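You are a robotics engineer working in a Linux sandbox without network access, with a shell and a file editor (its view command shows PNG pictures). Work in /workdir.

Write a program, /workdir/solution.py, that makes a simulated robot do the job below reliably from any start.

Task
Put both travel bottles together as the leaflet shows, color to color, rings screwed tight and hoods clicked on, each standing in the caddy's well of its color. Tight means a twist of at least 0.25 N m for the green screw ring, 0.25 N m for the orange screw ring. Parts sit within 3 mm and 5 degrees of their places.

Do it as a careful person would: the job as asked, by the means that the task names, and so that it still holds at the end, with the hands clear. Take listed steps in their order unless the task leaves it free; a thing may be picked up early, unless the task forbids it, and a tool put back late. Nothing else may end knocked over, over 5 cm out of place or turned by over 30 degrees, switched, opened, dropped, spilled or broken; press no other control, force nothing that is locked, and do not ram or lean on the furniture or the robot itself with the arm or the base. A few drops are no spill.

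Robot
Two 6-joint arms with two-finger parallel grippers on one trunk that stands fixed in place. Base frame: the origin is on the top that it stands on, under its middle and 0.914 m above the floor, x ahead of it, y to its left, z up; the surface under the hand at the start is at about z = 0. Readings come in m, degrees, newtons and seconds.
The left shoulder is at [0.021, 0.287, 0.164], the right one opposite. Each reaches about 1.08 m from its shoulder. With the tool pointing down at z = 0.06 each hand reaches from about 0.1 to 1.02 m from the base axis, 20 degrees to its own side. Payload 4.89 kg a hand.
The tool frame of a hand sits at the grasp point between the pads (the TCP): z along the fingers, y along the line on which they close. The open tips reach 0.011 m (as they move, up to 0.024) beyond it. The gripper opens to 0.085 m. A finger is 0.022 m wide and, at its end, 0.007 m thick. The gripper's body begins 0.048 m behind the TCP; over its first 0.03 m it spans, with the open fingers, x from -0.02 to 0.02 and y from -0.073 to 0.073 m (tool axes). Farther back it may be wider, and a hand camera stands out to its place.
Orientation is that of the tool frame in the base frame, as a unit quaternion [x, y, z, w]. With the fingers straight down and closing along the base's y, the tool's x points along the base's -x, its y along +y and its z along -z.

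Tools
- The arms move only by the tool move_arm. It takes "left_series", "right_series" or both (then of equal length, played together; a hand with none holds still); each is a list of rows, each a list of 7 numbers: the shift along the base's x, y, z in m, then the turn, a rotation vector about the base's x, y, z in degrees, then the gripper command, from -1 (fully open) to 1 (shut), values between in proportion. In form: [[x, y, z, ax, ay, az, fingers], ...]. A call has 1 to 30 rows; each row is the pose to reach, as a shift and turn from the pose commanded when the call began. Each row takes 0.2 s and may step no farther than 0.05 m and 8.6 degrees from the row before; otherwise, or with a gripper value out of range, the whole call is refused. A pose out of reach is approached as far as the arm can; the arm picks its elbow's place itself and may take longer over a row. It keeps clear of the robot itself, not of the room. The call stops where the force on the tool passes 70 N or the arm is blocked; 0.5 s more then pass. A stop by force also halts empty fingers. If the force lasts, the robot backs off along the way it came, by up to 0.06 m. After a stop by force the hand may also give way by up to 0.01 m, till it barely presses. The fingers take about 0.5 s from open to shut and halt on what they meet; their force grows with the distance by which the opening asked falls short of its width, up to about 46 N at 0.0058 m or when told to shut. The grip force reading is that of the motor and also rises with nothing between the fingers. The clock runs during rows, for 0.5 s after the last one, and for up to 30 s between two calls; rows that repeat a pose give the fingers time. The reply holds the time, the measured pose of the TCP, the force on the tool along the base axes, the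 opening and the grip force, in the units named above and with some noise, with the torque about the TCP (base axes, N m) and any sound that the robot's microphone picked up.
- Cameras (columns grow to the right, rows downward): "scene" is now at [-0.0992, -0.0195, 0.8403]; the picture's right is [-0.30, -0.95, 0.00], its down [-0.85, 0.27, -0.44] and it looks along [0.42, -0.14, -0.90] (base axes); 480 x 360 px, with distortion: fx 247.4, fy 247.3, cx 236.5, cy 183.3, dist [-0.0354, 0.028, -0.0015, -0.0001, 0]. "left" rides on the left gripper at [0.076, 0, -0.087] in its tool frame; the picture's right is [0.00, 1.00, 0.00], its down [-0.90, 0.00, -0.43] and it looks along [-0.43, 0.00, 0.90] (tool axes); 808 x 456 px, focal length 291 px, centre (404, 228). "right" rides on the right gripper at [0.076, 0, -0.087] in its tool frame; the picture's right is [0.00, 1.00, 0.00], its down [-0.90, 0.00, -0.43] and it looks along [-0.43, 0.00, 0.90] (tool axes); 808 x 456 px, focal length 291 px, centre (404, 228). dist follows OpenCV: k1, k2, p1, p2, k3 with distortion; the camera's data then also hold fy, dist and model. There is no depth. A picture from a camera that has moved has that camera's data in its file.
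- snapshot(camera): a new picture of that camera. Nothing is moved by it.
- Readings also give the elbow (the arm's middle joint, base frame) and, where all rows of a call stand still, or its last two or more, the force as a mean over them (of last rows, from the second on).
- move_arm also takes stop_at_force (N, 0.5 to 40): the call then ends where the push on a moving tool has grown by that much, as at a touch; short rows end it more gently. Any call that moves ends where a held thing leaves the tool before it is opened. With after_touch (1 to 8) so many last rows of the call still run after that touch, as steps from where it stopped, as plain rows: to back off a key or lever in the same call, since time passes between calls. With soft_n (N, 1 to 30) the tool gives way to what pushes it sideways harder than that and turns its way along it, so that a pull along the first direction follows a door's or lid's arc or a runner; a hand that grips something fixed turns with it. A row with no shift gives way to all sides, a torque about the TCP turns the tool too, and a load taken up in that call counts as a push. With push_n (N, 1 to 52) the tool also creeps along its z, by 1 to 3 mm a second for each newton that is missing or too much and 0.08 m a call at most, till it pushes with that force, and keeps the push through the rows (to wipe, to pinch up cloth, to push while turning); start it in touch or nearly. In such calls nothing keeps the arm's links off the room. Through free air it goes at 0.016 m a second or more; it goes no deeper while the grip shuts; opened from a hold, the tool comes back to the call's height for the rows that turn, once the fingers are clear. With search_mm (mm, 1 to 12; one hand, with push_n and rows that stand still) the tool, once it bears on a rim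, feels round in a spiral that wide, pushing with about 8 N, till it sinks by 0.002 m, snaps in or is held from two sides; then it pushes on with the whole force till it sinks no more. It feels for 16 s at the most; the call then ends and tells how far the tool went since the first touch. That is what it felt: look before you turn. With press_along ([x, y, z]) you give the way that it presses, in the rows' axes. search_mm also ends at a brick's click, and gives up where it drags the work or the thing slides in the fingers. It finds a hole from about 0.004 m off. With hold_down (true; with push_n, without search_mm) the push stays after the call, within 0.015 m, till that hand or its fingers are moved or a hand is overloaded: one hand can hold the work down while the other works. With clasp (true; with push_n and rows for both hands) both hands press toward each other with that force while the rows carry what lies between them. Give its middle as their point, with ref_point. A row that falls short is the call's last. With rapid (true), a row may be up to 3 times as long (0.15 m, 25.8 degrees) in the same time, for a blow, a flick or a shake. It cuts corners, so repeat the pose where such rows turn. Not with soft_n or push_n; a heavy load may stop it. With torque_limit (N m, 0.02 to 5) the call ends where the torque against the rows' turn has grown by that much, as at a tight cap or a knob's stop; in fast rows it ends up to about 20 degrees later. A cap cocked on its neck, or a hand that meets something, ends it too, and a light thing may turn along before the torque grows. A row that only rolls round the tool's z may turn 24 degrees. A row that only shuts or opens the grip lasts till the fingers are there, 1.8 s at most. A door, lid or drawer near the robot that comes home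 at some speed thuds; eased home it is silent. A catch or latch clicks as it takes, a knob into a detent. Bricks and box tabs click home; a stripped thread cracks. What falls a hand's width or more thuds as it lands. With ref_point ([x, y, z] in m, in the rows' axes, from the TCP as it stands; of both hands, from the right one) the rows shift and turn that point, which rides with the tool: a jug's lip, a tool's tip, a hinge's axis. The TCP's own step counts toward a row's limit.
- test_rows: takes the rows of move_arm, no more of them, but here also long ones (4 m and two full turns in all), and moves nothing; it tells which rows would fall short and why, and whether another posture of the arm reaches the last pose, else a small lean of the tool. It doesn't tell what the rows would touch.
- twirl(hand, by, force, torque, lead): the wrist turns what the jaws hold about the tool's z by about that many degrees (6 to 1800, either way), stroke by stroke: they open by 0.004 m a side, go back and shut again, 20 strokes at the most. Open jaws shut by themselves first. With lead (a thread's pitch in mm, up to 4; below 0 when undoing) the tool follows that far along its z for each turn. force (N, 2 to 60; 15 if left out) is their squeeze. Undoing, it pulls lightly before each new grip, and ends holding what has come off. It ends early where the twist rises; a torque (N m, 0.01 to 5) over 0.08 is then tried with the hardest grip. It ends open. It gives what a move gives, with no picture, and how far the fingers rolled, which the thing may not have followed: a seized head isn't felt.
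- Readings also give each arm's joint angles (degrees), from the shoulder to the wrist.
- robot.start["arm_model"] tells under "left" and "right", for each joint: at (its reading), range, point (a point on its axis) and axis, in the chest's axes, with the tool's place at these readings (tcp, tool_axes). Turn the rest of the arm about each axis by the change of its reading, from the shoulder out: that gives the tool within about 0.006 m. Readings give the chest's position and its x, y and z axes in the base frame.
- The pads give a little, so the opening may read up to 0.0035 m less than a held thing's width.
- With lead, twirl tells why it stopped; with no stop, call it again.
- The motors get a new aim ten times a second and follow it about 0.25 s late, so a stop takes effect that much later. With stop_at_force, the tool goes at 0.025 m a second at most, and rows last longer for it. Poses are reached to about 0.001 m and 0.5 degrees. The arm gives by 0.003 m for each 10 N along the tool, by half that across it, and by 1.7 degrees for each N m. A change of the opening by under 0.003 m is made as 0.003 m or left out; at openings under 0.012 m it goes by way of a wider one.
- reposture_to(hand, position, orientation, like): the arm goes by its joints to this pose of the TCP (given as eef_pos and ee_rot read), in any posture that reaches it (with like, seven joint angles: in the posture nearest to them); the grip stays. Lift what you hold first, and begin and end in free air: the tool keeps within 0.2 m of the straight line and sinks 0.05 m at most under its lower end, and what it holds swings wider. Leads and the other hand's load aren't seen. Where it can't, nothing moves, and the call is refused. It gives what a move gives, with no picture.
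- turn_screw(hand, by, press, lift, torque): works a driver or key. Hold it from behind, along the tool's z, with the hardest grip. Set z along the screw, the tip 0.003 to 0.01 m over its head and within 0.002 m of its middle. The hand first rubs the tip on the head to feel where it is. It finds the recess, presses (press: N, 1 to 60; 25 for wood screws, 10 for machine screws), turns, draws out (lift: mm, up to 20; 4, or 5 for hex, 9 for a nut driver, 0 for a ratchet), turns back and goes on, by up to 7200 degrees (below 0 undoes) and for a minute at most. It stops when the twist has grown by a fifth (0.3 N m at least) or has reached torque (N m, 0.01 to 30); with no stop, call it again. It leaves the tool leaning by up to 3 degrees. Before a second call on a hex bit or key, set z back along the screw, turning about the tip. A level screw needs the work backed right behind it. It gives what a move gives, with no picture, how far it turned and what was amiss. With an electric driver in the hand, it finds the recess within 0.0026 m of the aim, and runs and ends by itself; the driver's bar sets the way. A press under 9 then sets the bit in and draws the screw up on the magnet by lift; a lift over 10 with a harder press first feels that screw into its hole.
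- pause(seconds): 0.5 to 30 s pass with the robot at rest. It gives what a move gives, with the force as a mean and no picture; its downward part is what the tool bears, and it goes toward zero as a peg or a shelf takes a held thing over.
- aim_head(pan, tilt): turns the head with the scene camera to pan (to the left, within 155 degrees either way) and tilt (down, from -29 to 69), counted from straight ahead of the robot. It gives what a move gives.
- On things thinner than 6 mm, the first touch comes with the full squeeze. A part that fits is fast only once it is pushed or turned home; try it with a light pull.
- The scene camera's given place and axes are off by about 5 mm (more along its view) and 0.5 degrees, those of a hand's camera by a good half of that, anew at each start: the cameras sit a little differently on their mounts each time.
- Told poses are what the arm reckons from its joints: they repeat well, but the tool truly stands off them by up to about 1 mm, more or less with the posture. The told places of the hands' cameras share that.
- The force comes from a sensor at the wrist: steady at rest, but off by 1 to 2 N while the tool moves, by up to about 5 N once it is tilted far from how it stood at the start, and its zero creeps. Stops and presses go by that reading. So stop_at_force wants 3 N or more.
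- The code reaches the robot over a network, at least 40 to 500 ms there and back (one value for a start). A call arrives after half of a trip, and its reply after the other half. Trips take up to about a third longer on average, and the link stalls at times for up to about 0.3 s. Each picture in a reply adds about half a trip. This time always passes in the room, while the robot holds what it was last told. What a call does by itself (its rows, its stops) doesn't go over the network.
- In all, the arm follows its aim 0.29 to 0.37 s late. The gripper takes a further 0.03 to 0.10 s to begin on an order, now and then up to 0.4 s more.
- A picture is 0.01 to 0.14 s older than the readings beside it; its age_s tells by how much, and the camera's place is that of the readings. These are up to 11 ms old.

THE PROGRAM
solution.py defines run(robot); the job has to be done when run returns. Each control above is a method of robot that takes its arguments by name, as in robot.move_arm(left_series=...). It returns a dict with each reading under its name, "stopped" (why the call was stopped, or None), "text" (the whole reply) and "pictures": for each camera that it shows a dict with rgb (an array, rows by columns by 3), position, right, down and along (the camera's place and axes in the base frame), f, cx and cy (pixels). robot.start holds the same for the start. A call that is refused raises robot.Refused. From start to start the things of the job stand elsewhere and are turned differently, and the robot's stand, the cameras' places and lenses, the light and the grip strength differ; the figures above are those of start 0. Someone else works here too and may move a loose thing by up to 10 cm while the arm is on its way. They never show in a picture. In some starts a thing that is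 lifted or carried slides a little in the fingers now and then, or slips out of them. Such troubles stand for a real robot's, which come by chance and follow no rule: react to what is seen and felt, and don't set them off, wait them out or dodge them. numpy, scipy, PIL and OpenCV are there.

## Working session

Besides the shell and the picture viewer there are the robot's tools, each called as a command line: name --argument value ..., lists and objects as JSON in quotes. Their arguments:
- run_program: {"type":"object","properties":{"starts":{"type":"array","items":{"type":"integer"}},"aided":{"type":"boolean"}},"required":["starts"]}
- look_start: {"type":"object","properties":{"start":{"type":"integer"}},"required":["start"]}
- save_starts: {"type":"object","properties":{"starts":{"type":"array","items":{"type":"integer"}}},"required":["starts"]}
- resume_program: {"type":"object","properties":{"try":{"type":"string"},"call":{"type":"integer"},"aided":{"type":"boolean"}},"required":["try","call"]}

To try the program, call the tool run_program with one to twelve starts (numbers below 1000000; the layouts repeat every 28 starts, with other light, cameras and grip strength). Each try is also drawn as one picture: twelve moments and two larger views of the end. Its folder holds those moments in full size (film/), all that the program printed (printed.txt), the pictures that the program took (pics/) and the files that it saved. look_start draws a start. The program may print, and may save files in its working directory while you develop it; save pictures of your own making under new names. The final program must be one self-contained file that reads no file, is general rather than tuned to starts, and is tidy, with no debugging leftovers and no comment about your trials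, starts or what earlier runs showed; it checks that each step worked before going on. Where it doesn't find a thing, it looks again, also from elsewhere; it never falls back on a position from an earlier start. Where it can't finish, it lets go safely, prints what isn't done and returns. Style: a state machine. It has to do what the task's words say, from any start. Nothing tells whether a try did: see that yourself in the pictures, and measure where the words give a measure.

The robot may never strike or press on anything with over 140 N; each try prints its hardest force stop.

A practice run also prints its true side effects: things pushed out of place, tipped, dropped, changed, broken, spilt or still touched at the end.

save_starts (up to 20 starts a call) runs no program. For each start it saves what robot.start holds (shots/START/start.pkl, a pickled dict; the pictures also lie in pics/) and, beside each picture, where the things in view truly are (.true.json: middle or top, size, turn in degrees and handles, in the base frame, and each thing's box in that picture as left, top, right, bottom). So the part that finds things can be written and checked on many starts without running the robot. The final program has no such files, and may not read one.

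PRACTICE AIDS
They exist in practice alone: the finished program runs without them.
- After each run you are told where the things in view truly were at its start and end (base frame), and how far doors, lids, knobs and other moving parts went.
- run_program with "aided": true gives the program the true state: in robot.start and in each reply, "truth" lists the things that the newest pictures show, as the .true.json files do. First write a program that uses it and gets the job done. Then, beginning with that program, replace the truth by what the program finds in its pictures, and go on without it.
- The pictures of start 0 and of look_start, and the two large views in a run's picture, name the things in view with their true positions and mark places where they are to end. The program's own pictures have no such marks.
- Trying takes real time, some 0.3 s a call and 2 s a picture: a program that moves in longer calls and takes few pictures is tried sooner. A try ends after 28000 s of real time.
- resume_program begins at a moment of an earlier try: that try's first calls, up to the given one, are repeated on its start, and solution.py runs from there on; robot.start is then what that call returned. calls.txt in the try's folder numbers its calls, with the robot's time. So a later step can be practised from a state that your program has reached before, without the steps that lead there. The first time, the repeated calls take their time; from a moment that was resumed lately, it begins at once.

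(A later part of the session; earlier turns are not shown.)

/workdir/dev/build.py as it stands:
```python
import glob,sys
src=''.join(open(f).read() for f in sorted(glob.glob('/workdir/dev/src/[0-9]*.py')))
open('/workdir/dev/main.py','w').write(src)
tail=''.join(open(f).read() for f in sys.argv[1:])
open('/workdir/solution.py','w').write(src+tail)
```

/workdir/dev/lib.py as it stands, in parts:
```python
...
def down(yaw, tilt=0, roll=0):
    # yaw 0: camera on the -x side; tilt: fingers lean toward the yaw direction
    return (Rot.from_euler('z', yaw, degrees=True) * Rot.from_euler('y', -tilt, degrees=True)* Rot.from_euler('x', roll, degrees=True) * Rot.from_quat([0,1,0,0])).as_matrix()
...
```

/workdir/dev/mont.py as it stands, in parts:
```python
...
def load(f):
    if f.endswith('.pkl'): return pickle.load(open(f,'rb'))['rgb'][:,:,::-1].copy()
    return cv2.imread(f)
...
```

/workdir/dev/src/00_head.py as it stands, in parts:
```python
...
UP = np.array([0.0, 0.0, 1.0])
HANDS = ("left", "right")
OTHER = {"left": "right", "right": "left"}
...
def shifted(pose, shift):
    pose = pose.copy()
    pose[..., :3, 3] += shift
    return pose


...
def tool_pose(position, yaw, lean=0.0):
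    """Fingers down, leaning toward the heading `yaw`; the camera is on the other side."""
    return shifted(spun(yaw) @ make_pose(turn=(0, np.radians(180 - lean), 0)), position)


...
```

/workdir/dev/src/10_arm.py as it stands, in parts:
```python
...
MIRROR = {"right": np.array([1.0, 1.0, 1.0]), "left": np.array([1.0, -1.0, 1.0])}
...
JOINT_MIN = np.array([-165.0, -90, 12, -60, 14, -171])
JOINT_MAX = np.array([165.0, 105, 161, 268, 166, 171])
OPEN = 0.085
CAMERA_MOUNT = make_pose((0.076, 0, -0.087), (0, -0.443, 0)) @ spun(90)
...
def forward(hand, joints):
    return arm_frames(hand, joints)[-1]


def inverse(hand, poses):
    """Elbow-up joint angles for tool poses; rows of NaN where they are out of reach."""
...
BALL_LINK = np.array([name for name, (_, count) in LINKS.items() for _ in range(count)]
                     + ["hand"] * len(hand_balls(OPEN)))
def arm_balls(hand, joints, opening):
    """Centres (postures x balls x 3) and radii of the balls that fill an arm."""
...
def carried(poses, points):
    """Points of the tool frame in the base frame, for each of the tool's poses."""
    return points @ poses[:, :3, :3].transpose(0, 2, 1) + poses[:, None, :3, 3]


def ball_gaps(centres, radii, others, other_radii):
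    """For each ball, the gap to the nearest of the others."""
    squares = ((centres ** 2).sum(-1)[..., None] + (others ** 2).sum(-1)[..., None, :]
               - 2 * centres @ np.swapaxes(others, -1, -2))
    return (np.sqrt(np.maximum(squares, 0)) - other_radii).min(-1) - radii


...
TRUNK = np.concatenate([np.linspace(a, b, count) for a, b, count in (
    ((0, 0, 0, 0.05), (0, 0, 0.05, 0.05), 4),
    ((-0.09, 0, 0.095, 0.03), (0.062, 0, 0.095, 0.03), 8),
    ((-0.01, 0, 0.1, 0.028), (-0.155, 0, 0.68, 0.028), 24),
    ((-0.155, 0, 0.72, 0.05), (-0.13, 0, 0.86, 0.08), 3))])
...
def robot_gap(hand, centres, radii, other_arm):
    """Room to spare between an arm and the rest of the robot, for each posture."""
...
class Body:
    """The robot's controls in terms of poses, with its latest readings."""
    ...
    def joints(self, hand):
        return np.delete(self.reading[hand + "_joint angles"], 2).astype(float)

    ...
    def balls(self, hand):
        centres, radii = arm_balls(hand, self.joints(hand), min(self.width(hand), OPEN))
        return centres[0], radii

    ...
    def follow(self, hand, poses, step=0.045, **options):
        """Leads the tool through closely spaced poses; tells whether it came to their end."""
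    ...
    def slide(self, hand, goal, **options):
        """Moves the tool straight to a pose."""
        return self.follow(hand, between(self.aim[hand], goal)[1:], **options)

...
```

```bash
cd /workdir/dev/src
cat > 40_plan.py <<'E'
# ---------------------------------------------------------------- planning

CELL = 0.006
GRID_ORIGIN = np.array([-0.15, -0.84, 0.0])
GRID_SIZE = (176, 281, 66)
ROOMY = 0.025


class Room:
    """What the arms must keep clear of: the mapped furniture and the known things."""

    def __init__(self):
        self.things = []
        unseen = np.zeros(GRID_SIZE, bool)
        unseen[int((0.25 - GRID_ORIGIN[0]) / CELL):, :, :int(0.28 / CELL)] = True
        self.fill(unseen)

    def fill(self, solid):
        self.distance = (ndimage.distance_transform_edt(~solid, CELL) - CELL / 2).astype(np.float32)

    def gaps(self, centres, radii, ignore=(), mapped=True):
        """For each ball, the gap to the nearest obstacle other than the counter."""
        cells = ((centres - GRID_ORIGIN) / CELL).reshape(-1, 3).T
        gaps = ndimage.map_coordinates(self.distance, cells, order=1, mode="nearest")
        gaps = gaps.reshape(centres.shape[:-1]) + np.maximum(centres[..., 2] - GRID_SIZE[2] * CELL, 0)
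        gaps = np.where(mapped, gaps, 1.0)
        for thing in self.things:
            if thing.pose is not None and thing not in ignore:
                gaps = np.minimum(gaps, thing.distance(centres))
        return gaps - radii


def joint_line(a, b):
    return np.linspace(a, b, int(np.abs(b - a).max() / 1.5) + 2)


class Planner:
    """Finds clear ways for one arm while the other stands still."""

    def __init__(self, body, room):
        self.body, self.room = body, room
        self.random = np.random.default_rng(0)

    def gaps(self, hand, joints, opening, load=None, ignore=(), other_arm=None):
        """Per posture, the room to spare from the robot and the gap to the surroundings."""
        centres, radii = arm_balls(hand, joints, opening)
        spare = robot_gap(hand, centres, radii, other_arm or self.body.balls(OTHER[hand]))
        floor = np.where(BALL_LINK == "foot", 1.0, centres[..., 2] - radii - 0.008 * (radii > 0.006))
        mapped = ~np.isin(BALL_LINK, ["foot", "shoulder", "upper"])
        gaps = self.room.gaps(centres, radii, ignore, mapped)
        gaps[:, BALL_LINK == "foot"] = 1.0
        gaps[:, BALL_LINK == "shoulder"] += ROOMY - 0.008
        gap = gaps.min(1)
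        if load is not None:
            points = carried(forward(hand, joints), load[:, :3])
            body = np.vstack([TRUNK, np.column_stack(other_arm or self.body.balls(OTHER[hand]))])
            own = ~np.isin(BALL_LINK, ["hand", "wrist3"])
            gap = np.min([gap, self.room.gaps(points, load[:, 3], ignore).min(1),
                          ball_gaps(points, load[:, 3], body[:, :3], body[:, 3]).min(1),
                          ball_gaps(points, load[:, 3], centres[:, own], radii[own]).min(1)], axis=0)
        return np.minimum(spare, 10 * floor.min(1)), gap

    def route(self, hand, goal, opening, load=None, ignore=()):
        """Closely spaced postures from the present one to the goal, or None."""
        ends = np.array([self.body.joints(hand), goal])
        end_spare, end_gap = self.gaps(hand, ends, opening, load, ignore)
        end_poses = forward(hand, ends)

        def clear(joints):
            spare, gap = self.gaps(hand, joints, opening, load, ignore)
            poses = forward(hand, joints)
            away = np.linalg.norm(poses[:, None, :3, 3] - end_poses[:, :3, 3], axis=2)
            needed = np.minimum((end_gap + 0.25 * away).min(1), ROOMY) - 0.003
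            low = poses[:, 2, 3] < min(end_poses[:, 2, 3].min(), 0.16) - 0.02
            return (spare >= min(end_spare.min(), 0) - 0.001) & (gap >= needed) & ~low

        def link(a, b):
            return clear(joint_line(a, b)).all()

        stops = self.over_the_top(hand, ends, link) or self.roundabout(ends, clear, link)
        if stops is None:
            return None
        return np.vstack([np.vstack([joint_line(a, b), [b]]) for a, b in zip(stops, stops[1:])])

    @staticmethod
    def over_the_top(hand, ends, link):
        """The direct way, or the lowest one that rises, crosses and comes down."""
        poses = forward(hand, ends)
        for height in (0, *np.arange(poses[:, 2, 3].min() + 0.03, 0.5, 0.04)):
            rise = np.maximum(height - poses[:, 2, 3], 0)
            raised = inverse(hand, shifted(poses, rise[:, None] * UP))
            stops = [ends[0], *raised[rise > 0], ends[1]]
            if not np.isnan(stops).any() and all(link(a, b) for a, b in zip(stops, stops[1:])):
                return stops
        return None

    def roundabout(self, ends, clear, link):
        """Grows a random tree from each end until they meet, then cuts the corners."""
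        trees = [[[end]] for end in ends]
        low = np.maximum(ends.min(0) - 45, JOINT_MIN)
        high = np.minimum(ends.max(0) + 45, JOINT_MAX)
        for turn in range(500):
            target = self.random.uniform(low, high)
            tips = []
            for side in (turn % 2, 1 - turn % 2):
                branch = min(trees[side], key=lambda way: np.abs(way[-1] - target).sum())
                line = joint_line(branch[-1], target)
                free = clear(line)
                reached = len(line) if free.all() else int(np.argmin(free))
                if reached < 4 and not free.all():
                    break
                target = line[reached - 1]
                trees[side].append(branch + [target])
                tips.append(target)
            if len(tips) == 2 and np.allclose(*tips):
                stops = trees[0][-1] + trees[1][-1][-2::-1]
                short, at = [stops[0]], 0
                while at < len(stops) - 1:
                    at = next(k for k in range(len(stops) - 1, at, -1)
                              if k == at + 1 or link(stops[at], stops[k]))
                    short.append(stops[at])
                return short
        return None


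E
cat > /workdir/dev/tail_survey.py <<'E'
import pickle
SURVEY=(((0.50,-0.45,0.50),0,-10),((0.60,-0.15,0.48),0,-5),((0.33,0.02,0.46),20,-5),((0.33,-0.22,0.45),90,0),((0.18,-0.15,0.45),0,30),((0.36,-0.3,0.45),-70,5))
def view_pose(hand,camera,yaw,look):
    pose=tool_pose((0,0,0),yaw*MIRROR[hand][1],look-25.4)
    return shifted(pose,np.array(camera)*MIRROR[hand]-(pose@CAMERA_MOUNT)[:3,3])
def run(robot):
    body=Body(robot); room=Room(); plan=Planner(body,room); pics=[]
    def keep(h,r):
        pics.append(dict(hand=h,pic=r['pictures'][h],truth=r.get('truth'),reading={k:v for k,v in body.reading.items() if k not in('pictures','truth','arm_model')}))
    def snap(h): keep(h,robot.snapshot(camera=h))
    def go(h,q):
        w=plan.route(h,q,OPEN)
        if w is None: print('no route',h,q); return False
        T=forward(h,w); ok=body.follow(h,T)
        print(h,len(w),ok,np.round((body.pose(h)-T[-1])[:3,3]*1000,1),[l for l in body.reading['text'].split('\n') if not l.startswith(('left_','right_','chest','head','clock'))])
        return ok
    for h in HANDS: keep(h,robot.start)
    for h in HANDS:
        p=body.pose(h); body.slide(h,shifted(p,UP*(0.38-p[2,3])))
    park=inverse('right',view_pose('right',*SURVEY[0]))[0]
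    for h in HANDS:
        q=park.copy(); q[0]=body.joints(h)[0]
        if go(h,q): snap(h)
    for h in sorted(HANDS,key=lambda h:-body.joints(h)[0]): go(h,park)
    for h in HANDS:
        for v in SURVEY:
            if go(h,inverse(h,view_pose(h,*v))[0]): snap(h)
        go(h,park)
    pickle.dump(pics,open('survey.pkl','wb'))
E
cd /workdir; python3 dev/build.py dev/tail_survey.py
```

```text
(no output)
```

run_program --starts '[0]' --aided true

```text
start 0: the program ran to its end; ended at 45 s after 34 calls; force stops 0; side effects: none; picture: runs/017_start0/film.png
truly, at the start (base frame, m): bottle caddy middle [0.267, -0.042, 0.019], turned 36.0 degrees; green travel bottle middle [0.17, -0.491, 0.053], turned -55.0 degrees; bottle vent middle [0.481, -0.125, 0.036], turned 10.0 degrees; orange travel bottle middle [0.119, 0.106, 0.053], turned 126.0 degrees; bottle vent middle [0.575, -0.192, 0.036], turned -57.0 degrees; bottle teat middle [0.208, 0.133, 0.02], turned 169.0 degrees; green screw ring middle [0.254, -0.354, 0.01], turned 29.0 degrees; green bottle hood middle [0.068, -0.21, 0.028], turned 77.0 degrees; orange screw ring middle [0.282, 0.229, 0.01], turned 67.0 degrees; orange bottle hood middle [0.239, -0.247, 0.028], turned 81.0 degrees; scanner cradle plug middle [0.68, 0.03, 0.068], turned 90.0 degrees; bottle leaflet middle [0.498, 0.217, 0.133], turned -93.0 degrees; stretch wrap roll middle [0.75, -0.4, 0.075], turned 90.0 degrees; scanner cradle cord middle [0.738, 0.023, 0.011]; label printer plug middle [0.68, -0.21, 0.068], turned 90.0 degrees; packing tape roll middle [0.78, -0.52, 0.024], turned 90.0 degrees
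truly, at the end (base frame, m): bottle caddy middle [0.267, -0.042, 0.019], turned 36.0 degrees; green travel bottle middle [0.17, -0.491, 0.053], turned -55.0 degrees; bottle vent middle [0.481, -0.125, 0.036], turned 10.0 degrees; bottle teat middle [0.36, -0.482, 0.02], turned -83.0 degrees; orange travel bottle middle [0.119, 0.106, 0.053], turned 126.0 degrees; bottle vent middle [0.575, -0.192, 0.036], turned -57.0 degrees; bottle teat middle [0.208, 0.133, 0.02], turned 169.0 degrees; green screw ring middle [0.254, -0.354, 0.01], turned 29.0 degrees; green bottle hood middle [0.068, -0.21, 0.028], turned 77.0 degrees; orange screw ring middle [0.282, 0.229, 0.01], turned 67.0 degrees; orange bottle hood middle [0.239, -0.247, 0.028], turned 81.0 degrees; sealed water bottle middle [0.65, 0.49, 0.101], turned 90.0 degrees; bottle leaflet middle [0.498, 0.217, 0.133], turned -93.0 degrees; drying stand middle [0.43, -0.325, 0.034], turned -90.0 degrees; stretch wrap roll middle [0.75, -0.4, 0.075], turned 90.0 degrees
truly, parts that move: label roll cover turns from 0 (shut) to 100 (open) degrees: -0 at the start, -0 to -0 on the way, -0 at the end
left 27 True [0.4 0.4 0.3] ["left joints allow a turn about the tool's z of: [160.0, -180.0]"]
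right 28 True [ 0.  -0.3  0.6] ["right joints allow a turn about the tool's z of: [180.0, -160.0]"]
left 24 True [-0.3  0.4 -0.6] ["left joints allow a turn about the tool's z of: [160.0, -180.0]"]
right 4 True [-0.1  0.8 -0.3] ["right joints allow a turn about the tool's z of: [180.0, -160.0]"]
left 3 True [-0.3  0.2 -0.6] ["left joints allow a turn about the tool's z of: [160.0, -180.0]"]
left 25 True [-0.2 -0.4 -0.5] ["left joints allow a turn about the tool's z of: [180.0, -160.0]"]
left 24 True [ 0.1 -0.  -0.6] ["left joints allow a turn about the tool's z of: [190.0, -160.0]"]
left 49 True [ 0.7 -0.1  0.1] ["left joints allow a turn about the tool's z of: [120.0, -230.0]"]
left 60 True [-0.1  0.2 -0.2] ["left joints allow a turn about the tool's z of: [200.0, -140.0]"]
left 39 True [-0.2 -0.2  0.3] ["left joints allow a turn about the tool's z of: [220.0, -130.0]"]
left 41 True [ 0.3  0.2 -0.5] ["left joints allow a turn about the tool's z of: [160.0, -180.0]"]
right 3 True [-0.1  0.6 -0.3] ["right joints allow a turn about the tool's z of: [180.0, -160.0]"]
right 25 True [ 0.7 -1.   0.1] ["right joints allow a turn about the tool's z of: [160.0, -180.0]"]
right 25 True [0.2 0.1 0.3] ["right joints allow a turn about the tool's z of: [160.0, -190.0]"]
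right 49 True [-0.  -0.4  0.3] ["right joints allow a turn about the tool's z of: [230.0, -120.0]"]
right 60 True [0.6 0.4 0.1] ["right joints allow a turn about the tool's z of: [140.0, -200.0]"]
right 39 True [-0.2 -0.4  0.3] ["right joints allow a turn about the tool's z of: [130.0, -220.0]"]
right 42 True [ 0.2  0.1 -0.7] ["right joints allow a turn about the tool's z of: [180.0, -160.0]"]
```

```bash
cd /workdir; cat > dev/smont.py <<'E'
import sys,pickle,cv2,numpy as np
def mont(ims,cols,scale=1,out='/workdir/tmp/m.png'):
    H=max(i.shape[0] for i in ims); W=max(i.shape[1] for i in ims)
    c=np.zeros((H*((len(ims)+cols-1)//cols),W*cols,3),np.uint8)
    for k,im in enumerate(ims):
        if im.ndim==2: im=np.dstack([im]*3)
        c[k//cols*H:k//cols*H+im.shape[0],k%cols*W:k%cols*W+im.shape[1]]=im[:,:,::-1]
        cv2.putText(c,str(k),(k%cols*W+5,k//cols*H+18),0,0.6,(0,255,255),2)
    cv2.imwrite(out,cv2.resize(c,None,fx=scale,fy=scale,interpolation=cv2.INTER_AREA if scale<1 else cv2.INTER_CUBIC))
if __name__=='__main__':
    P=pickle.load(open(sys.argv[1],'rb')); mont([p['pic']['rgb'] for p in P],3,0.66)
E
python3 dev/smont.py runs/017_start0/survey.pkl
```

```text
(no output)
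```

View /workdir/tmp/m.png

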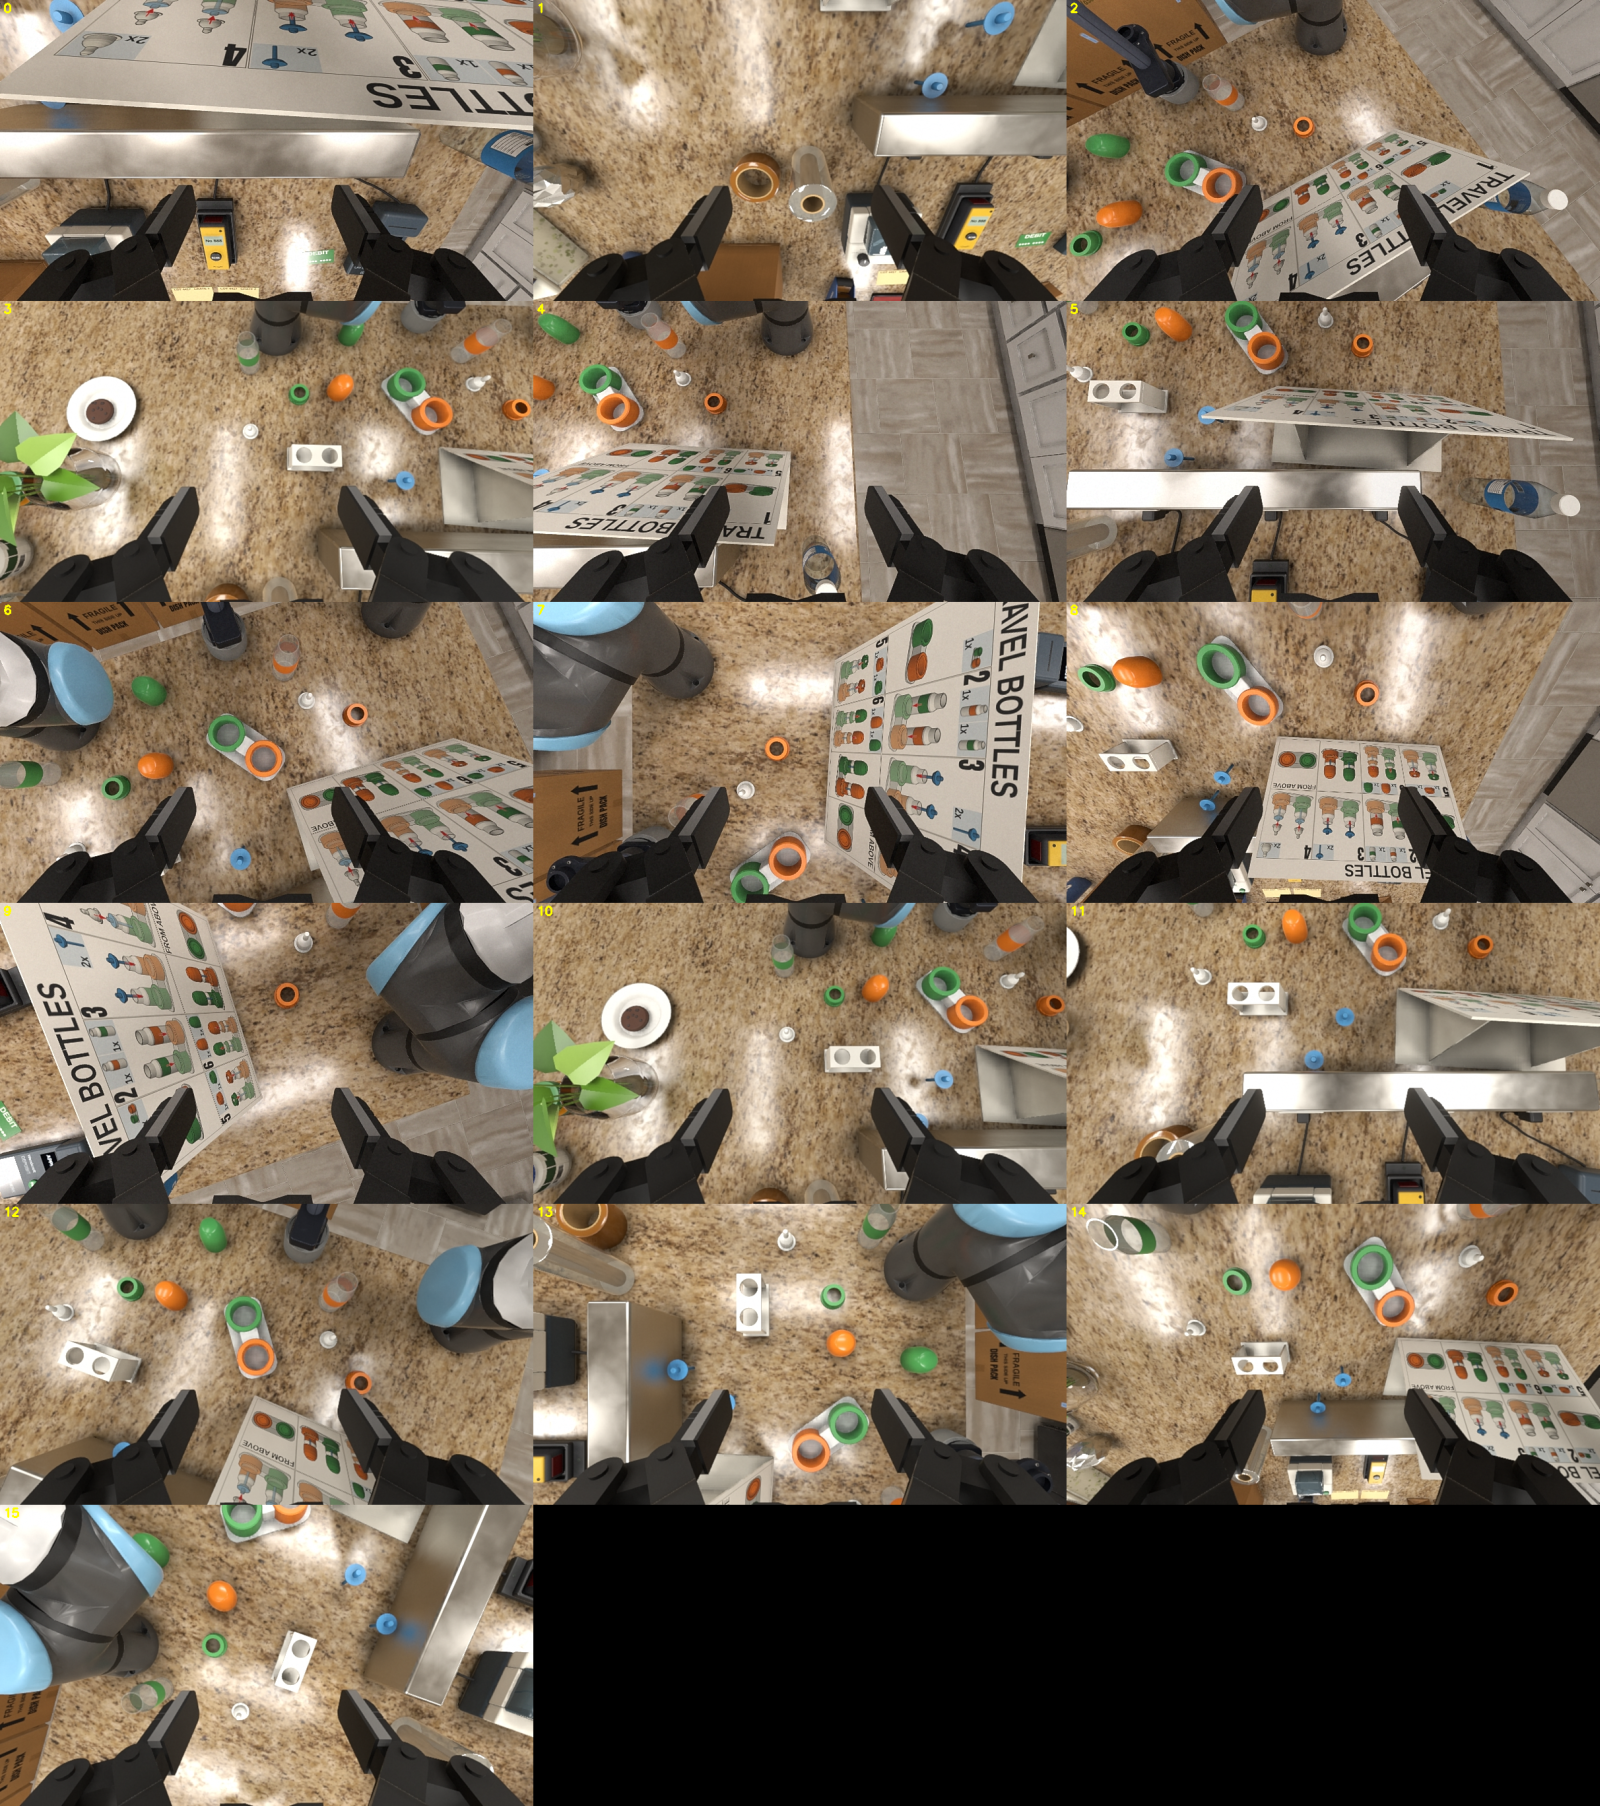

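```bash
cd /workdir; sed -i 's/((0.50,-0.45,0.50),0,-10)/((0.46,-0.46,0.50),0,-15)/; s/((0.33,0.02,0.46),20,-5)/((0.29,0.02,0.47),20,-10)/' dev/tail_survey.py; sed -i 's/^        print(h,len(w),ok.*/        if not ok: print(body.reading["text"])/' dev/tail_survey.py; python3 dev/build.py dev/tail_survey.py
```

```text
(no output)
```

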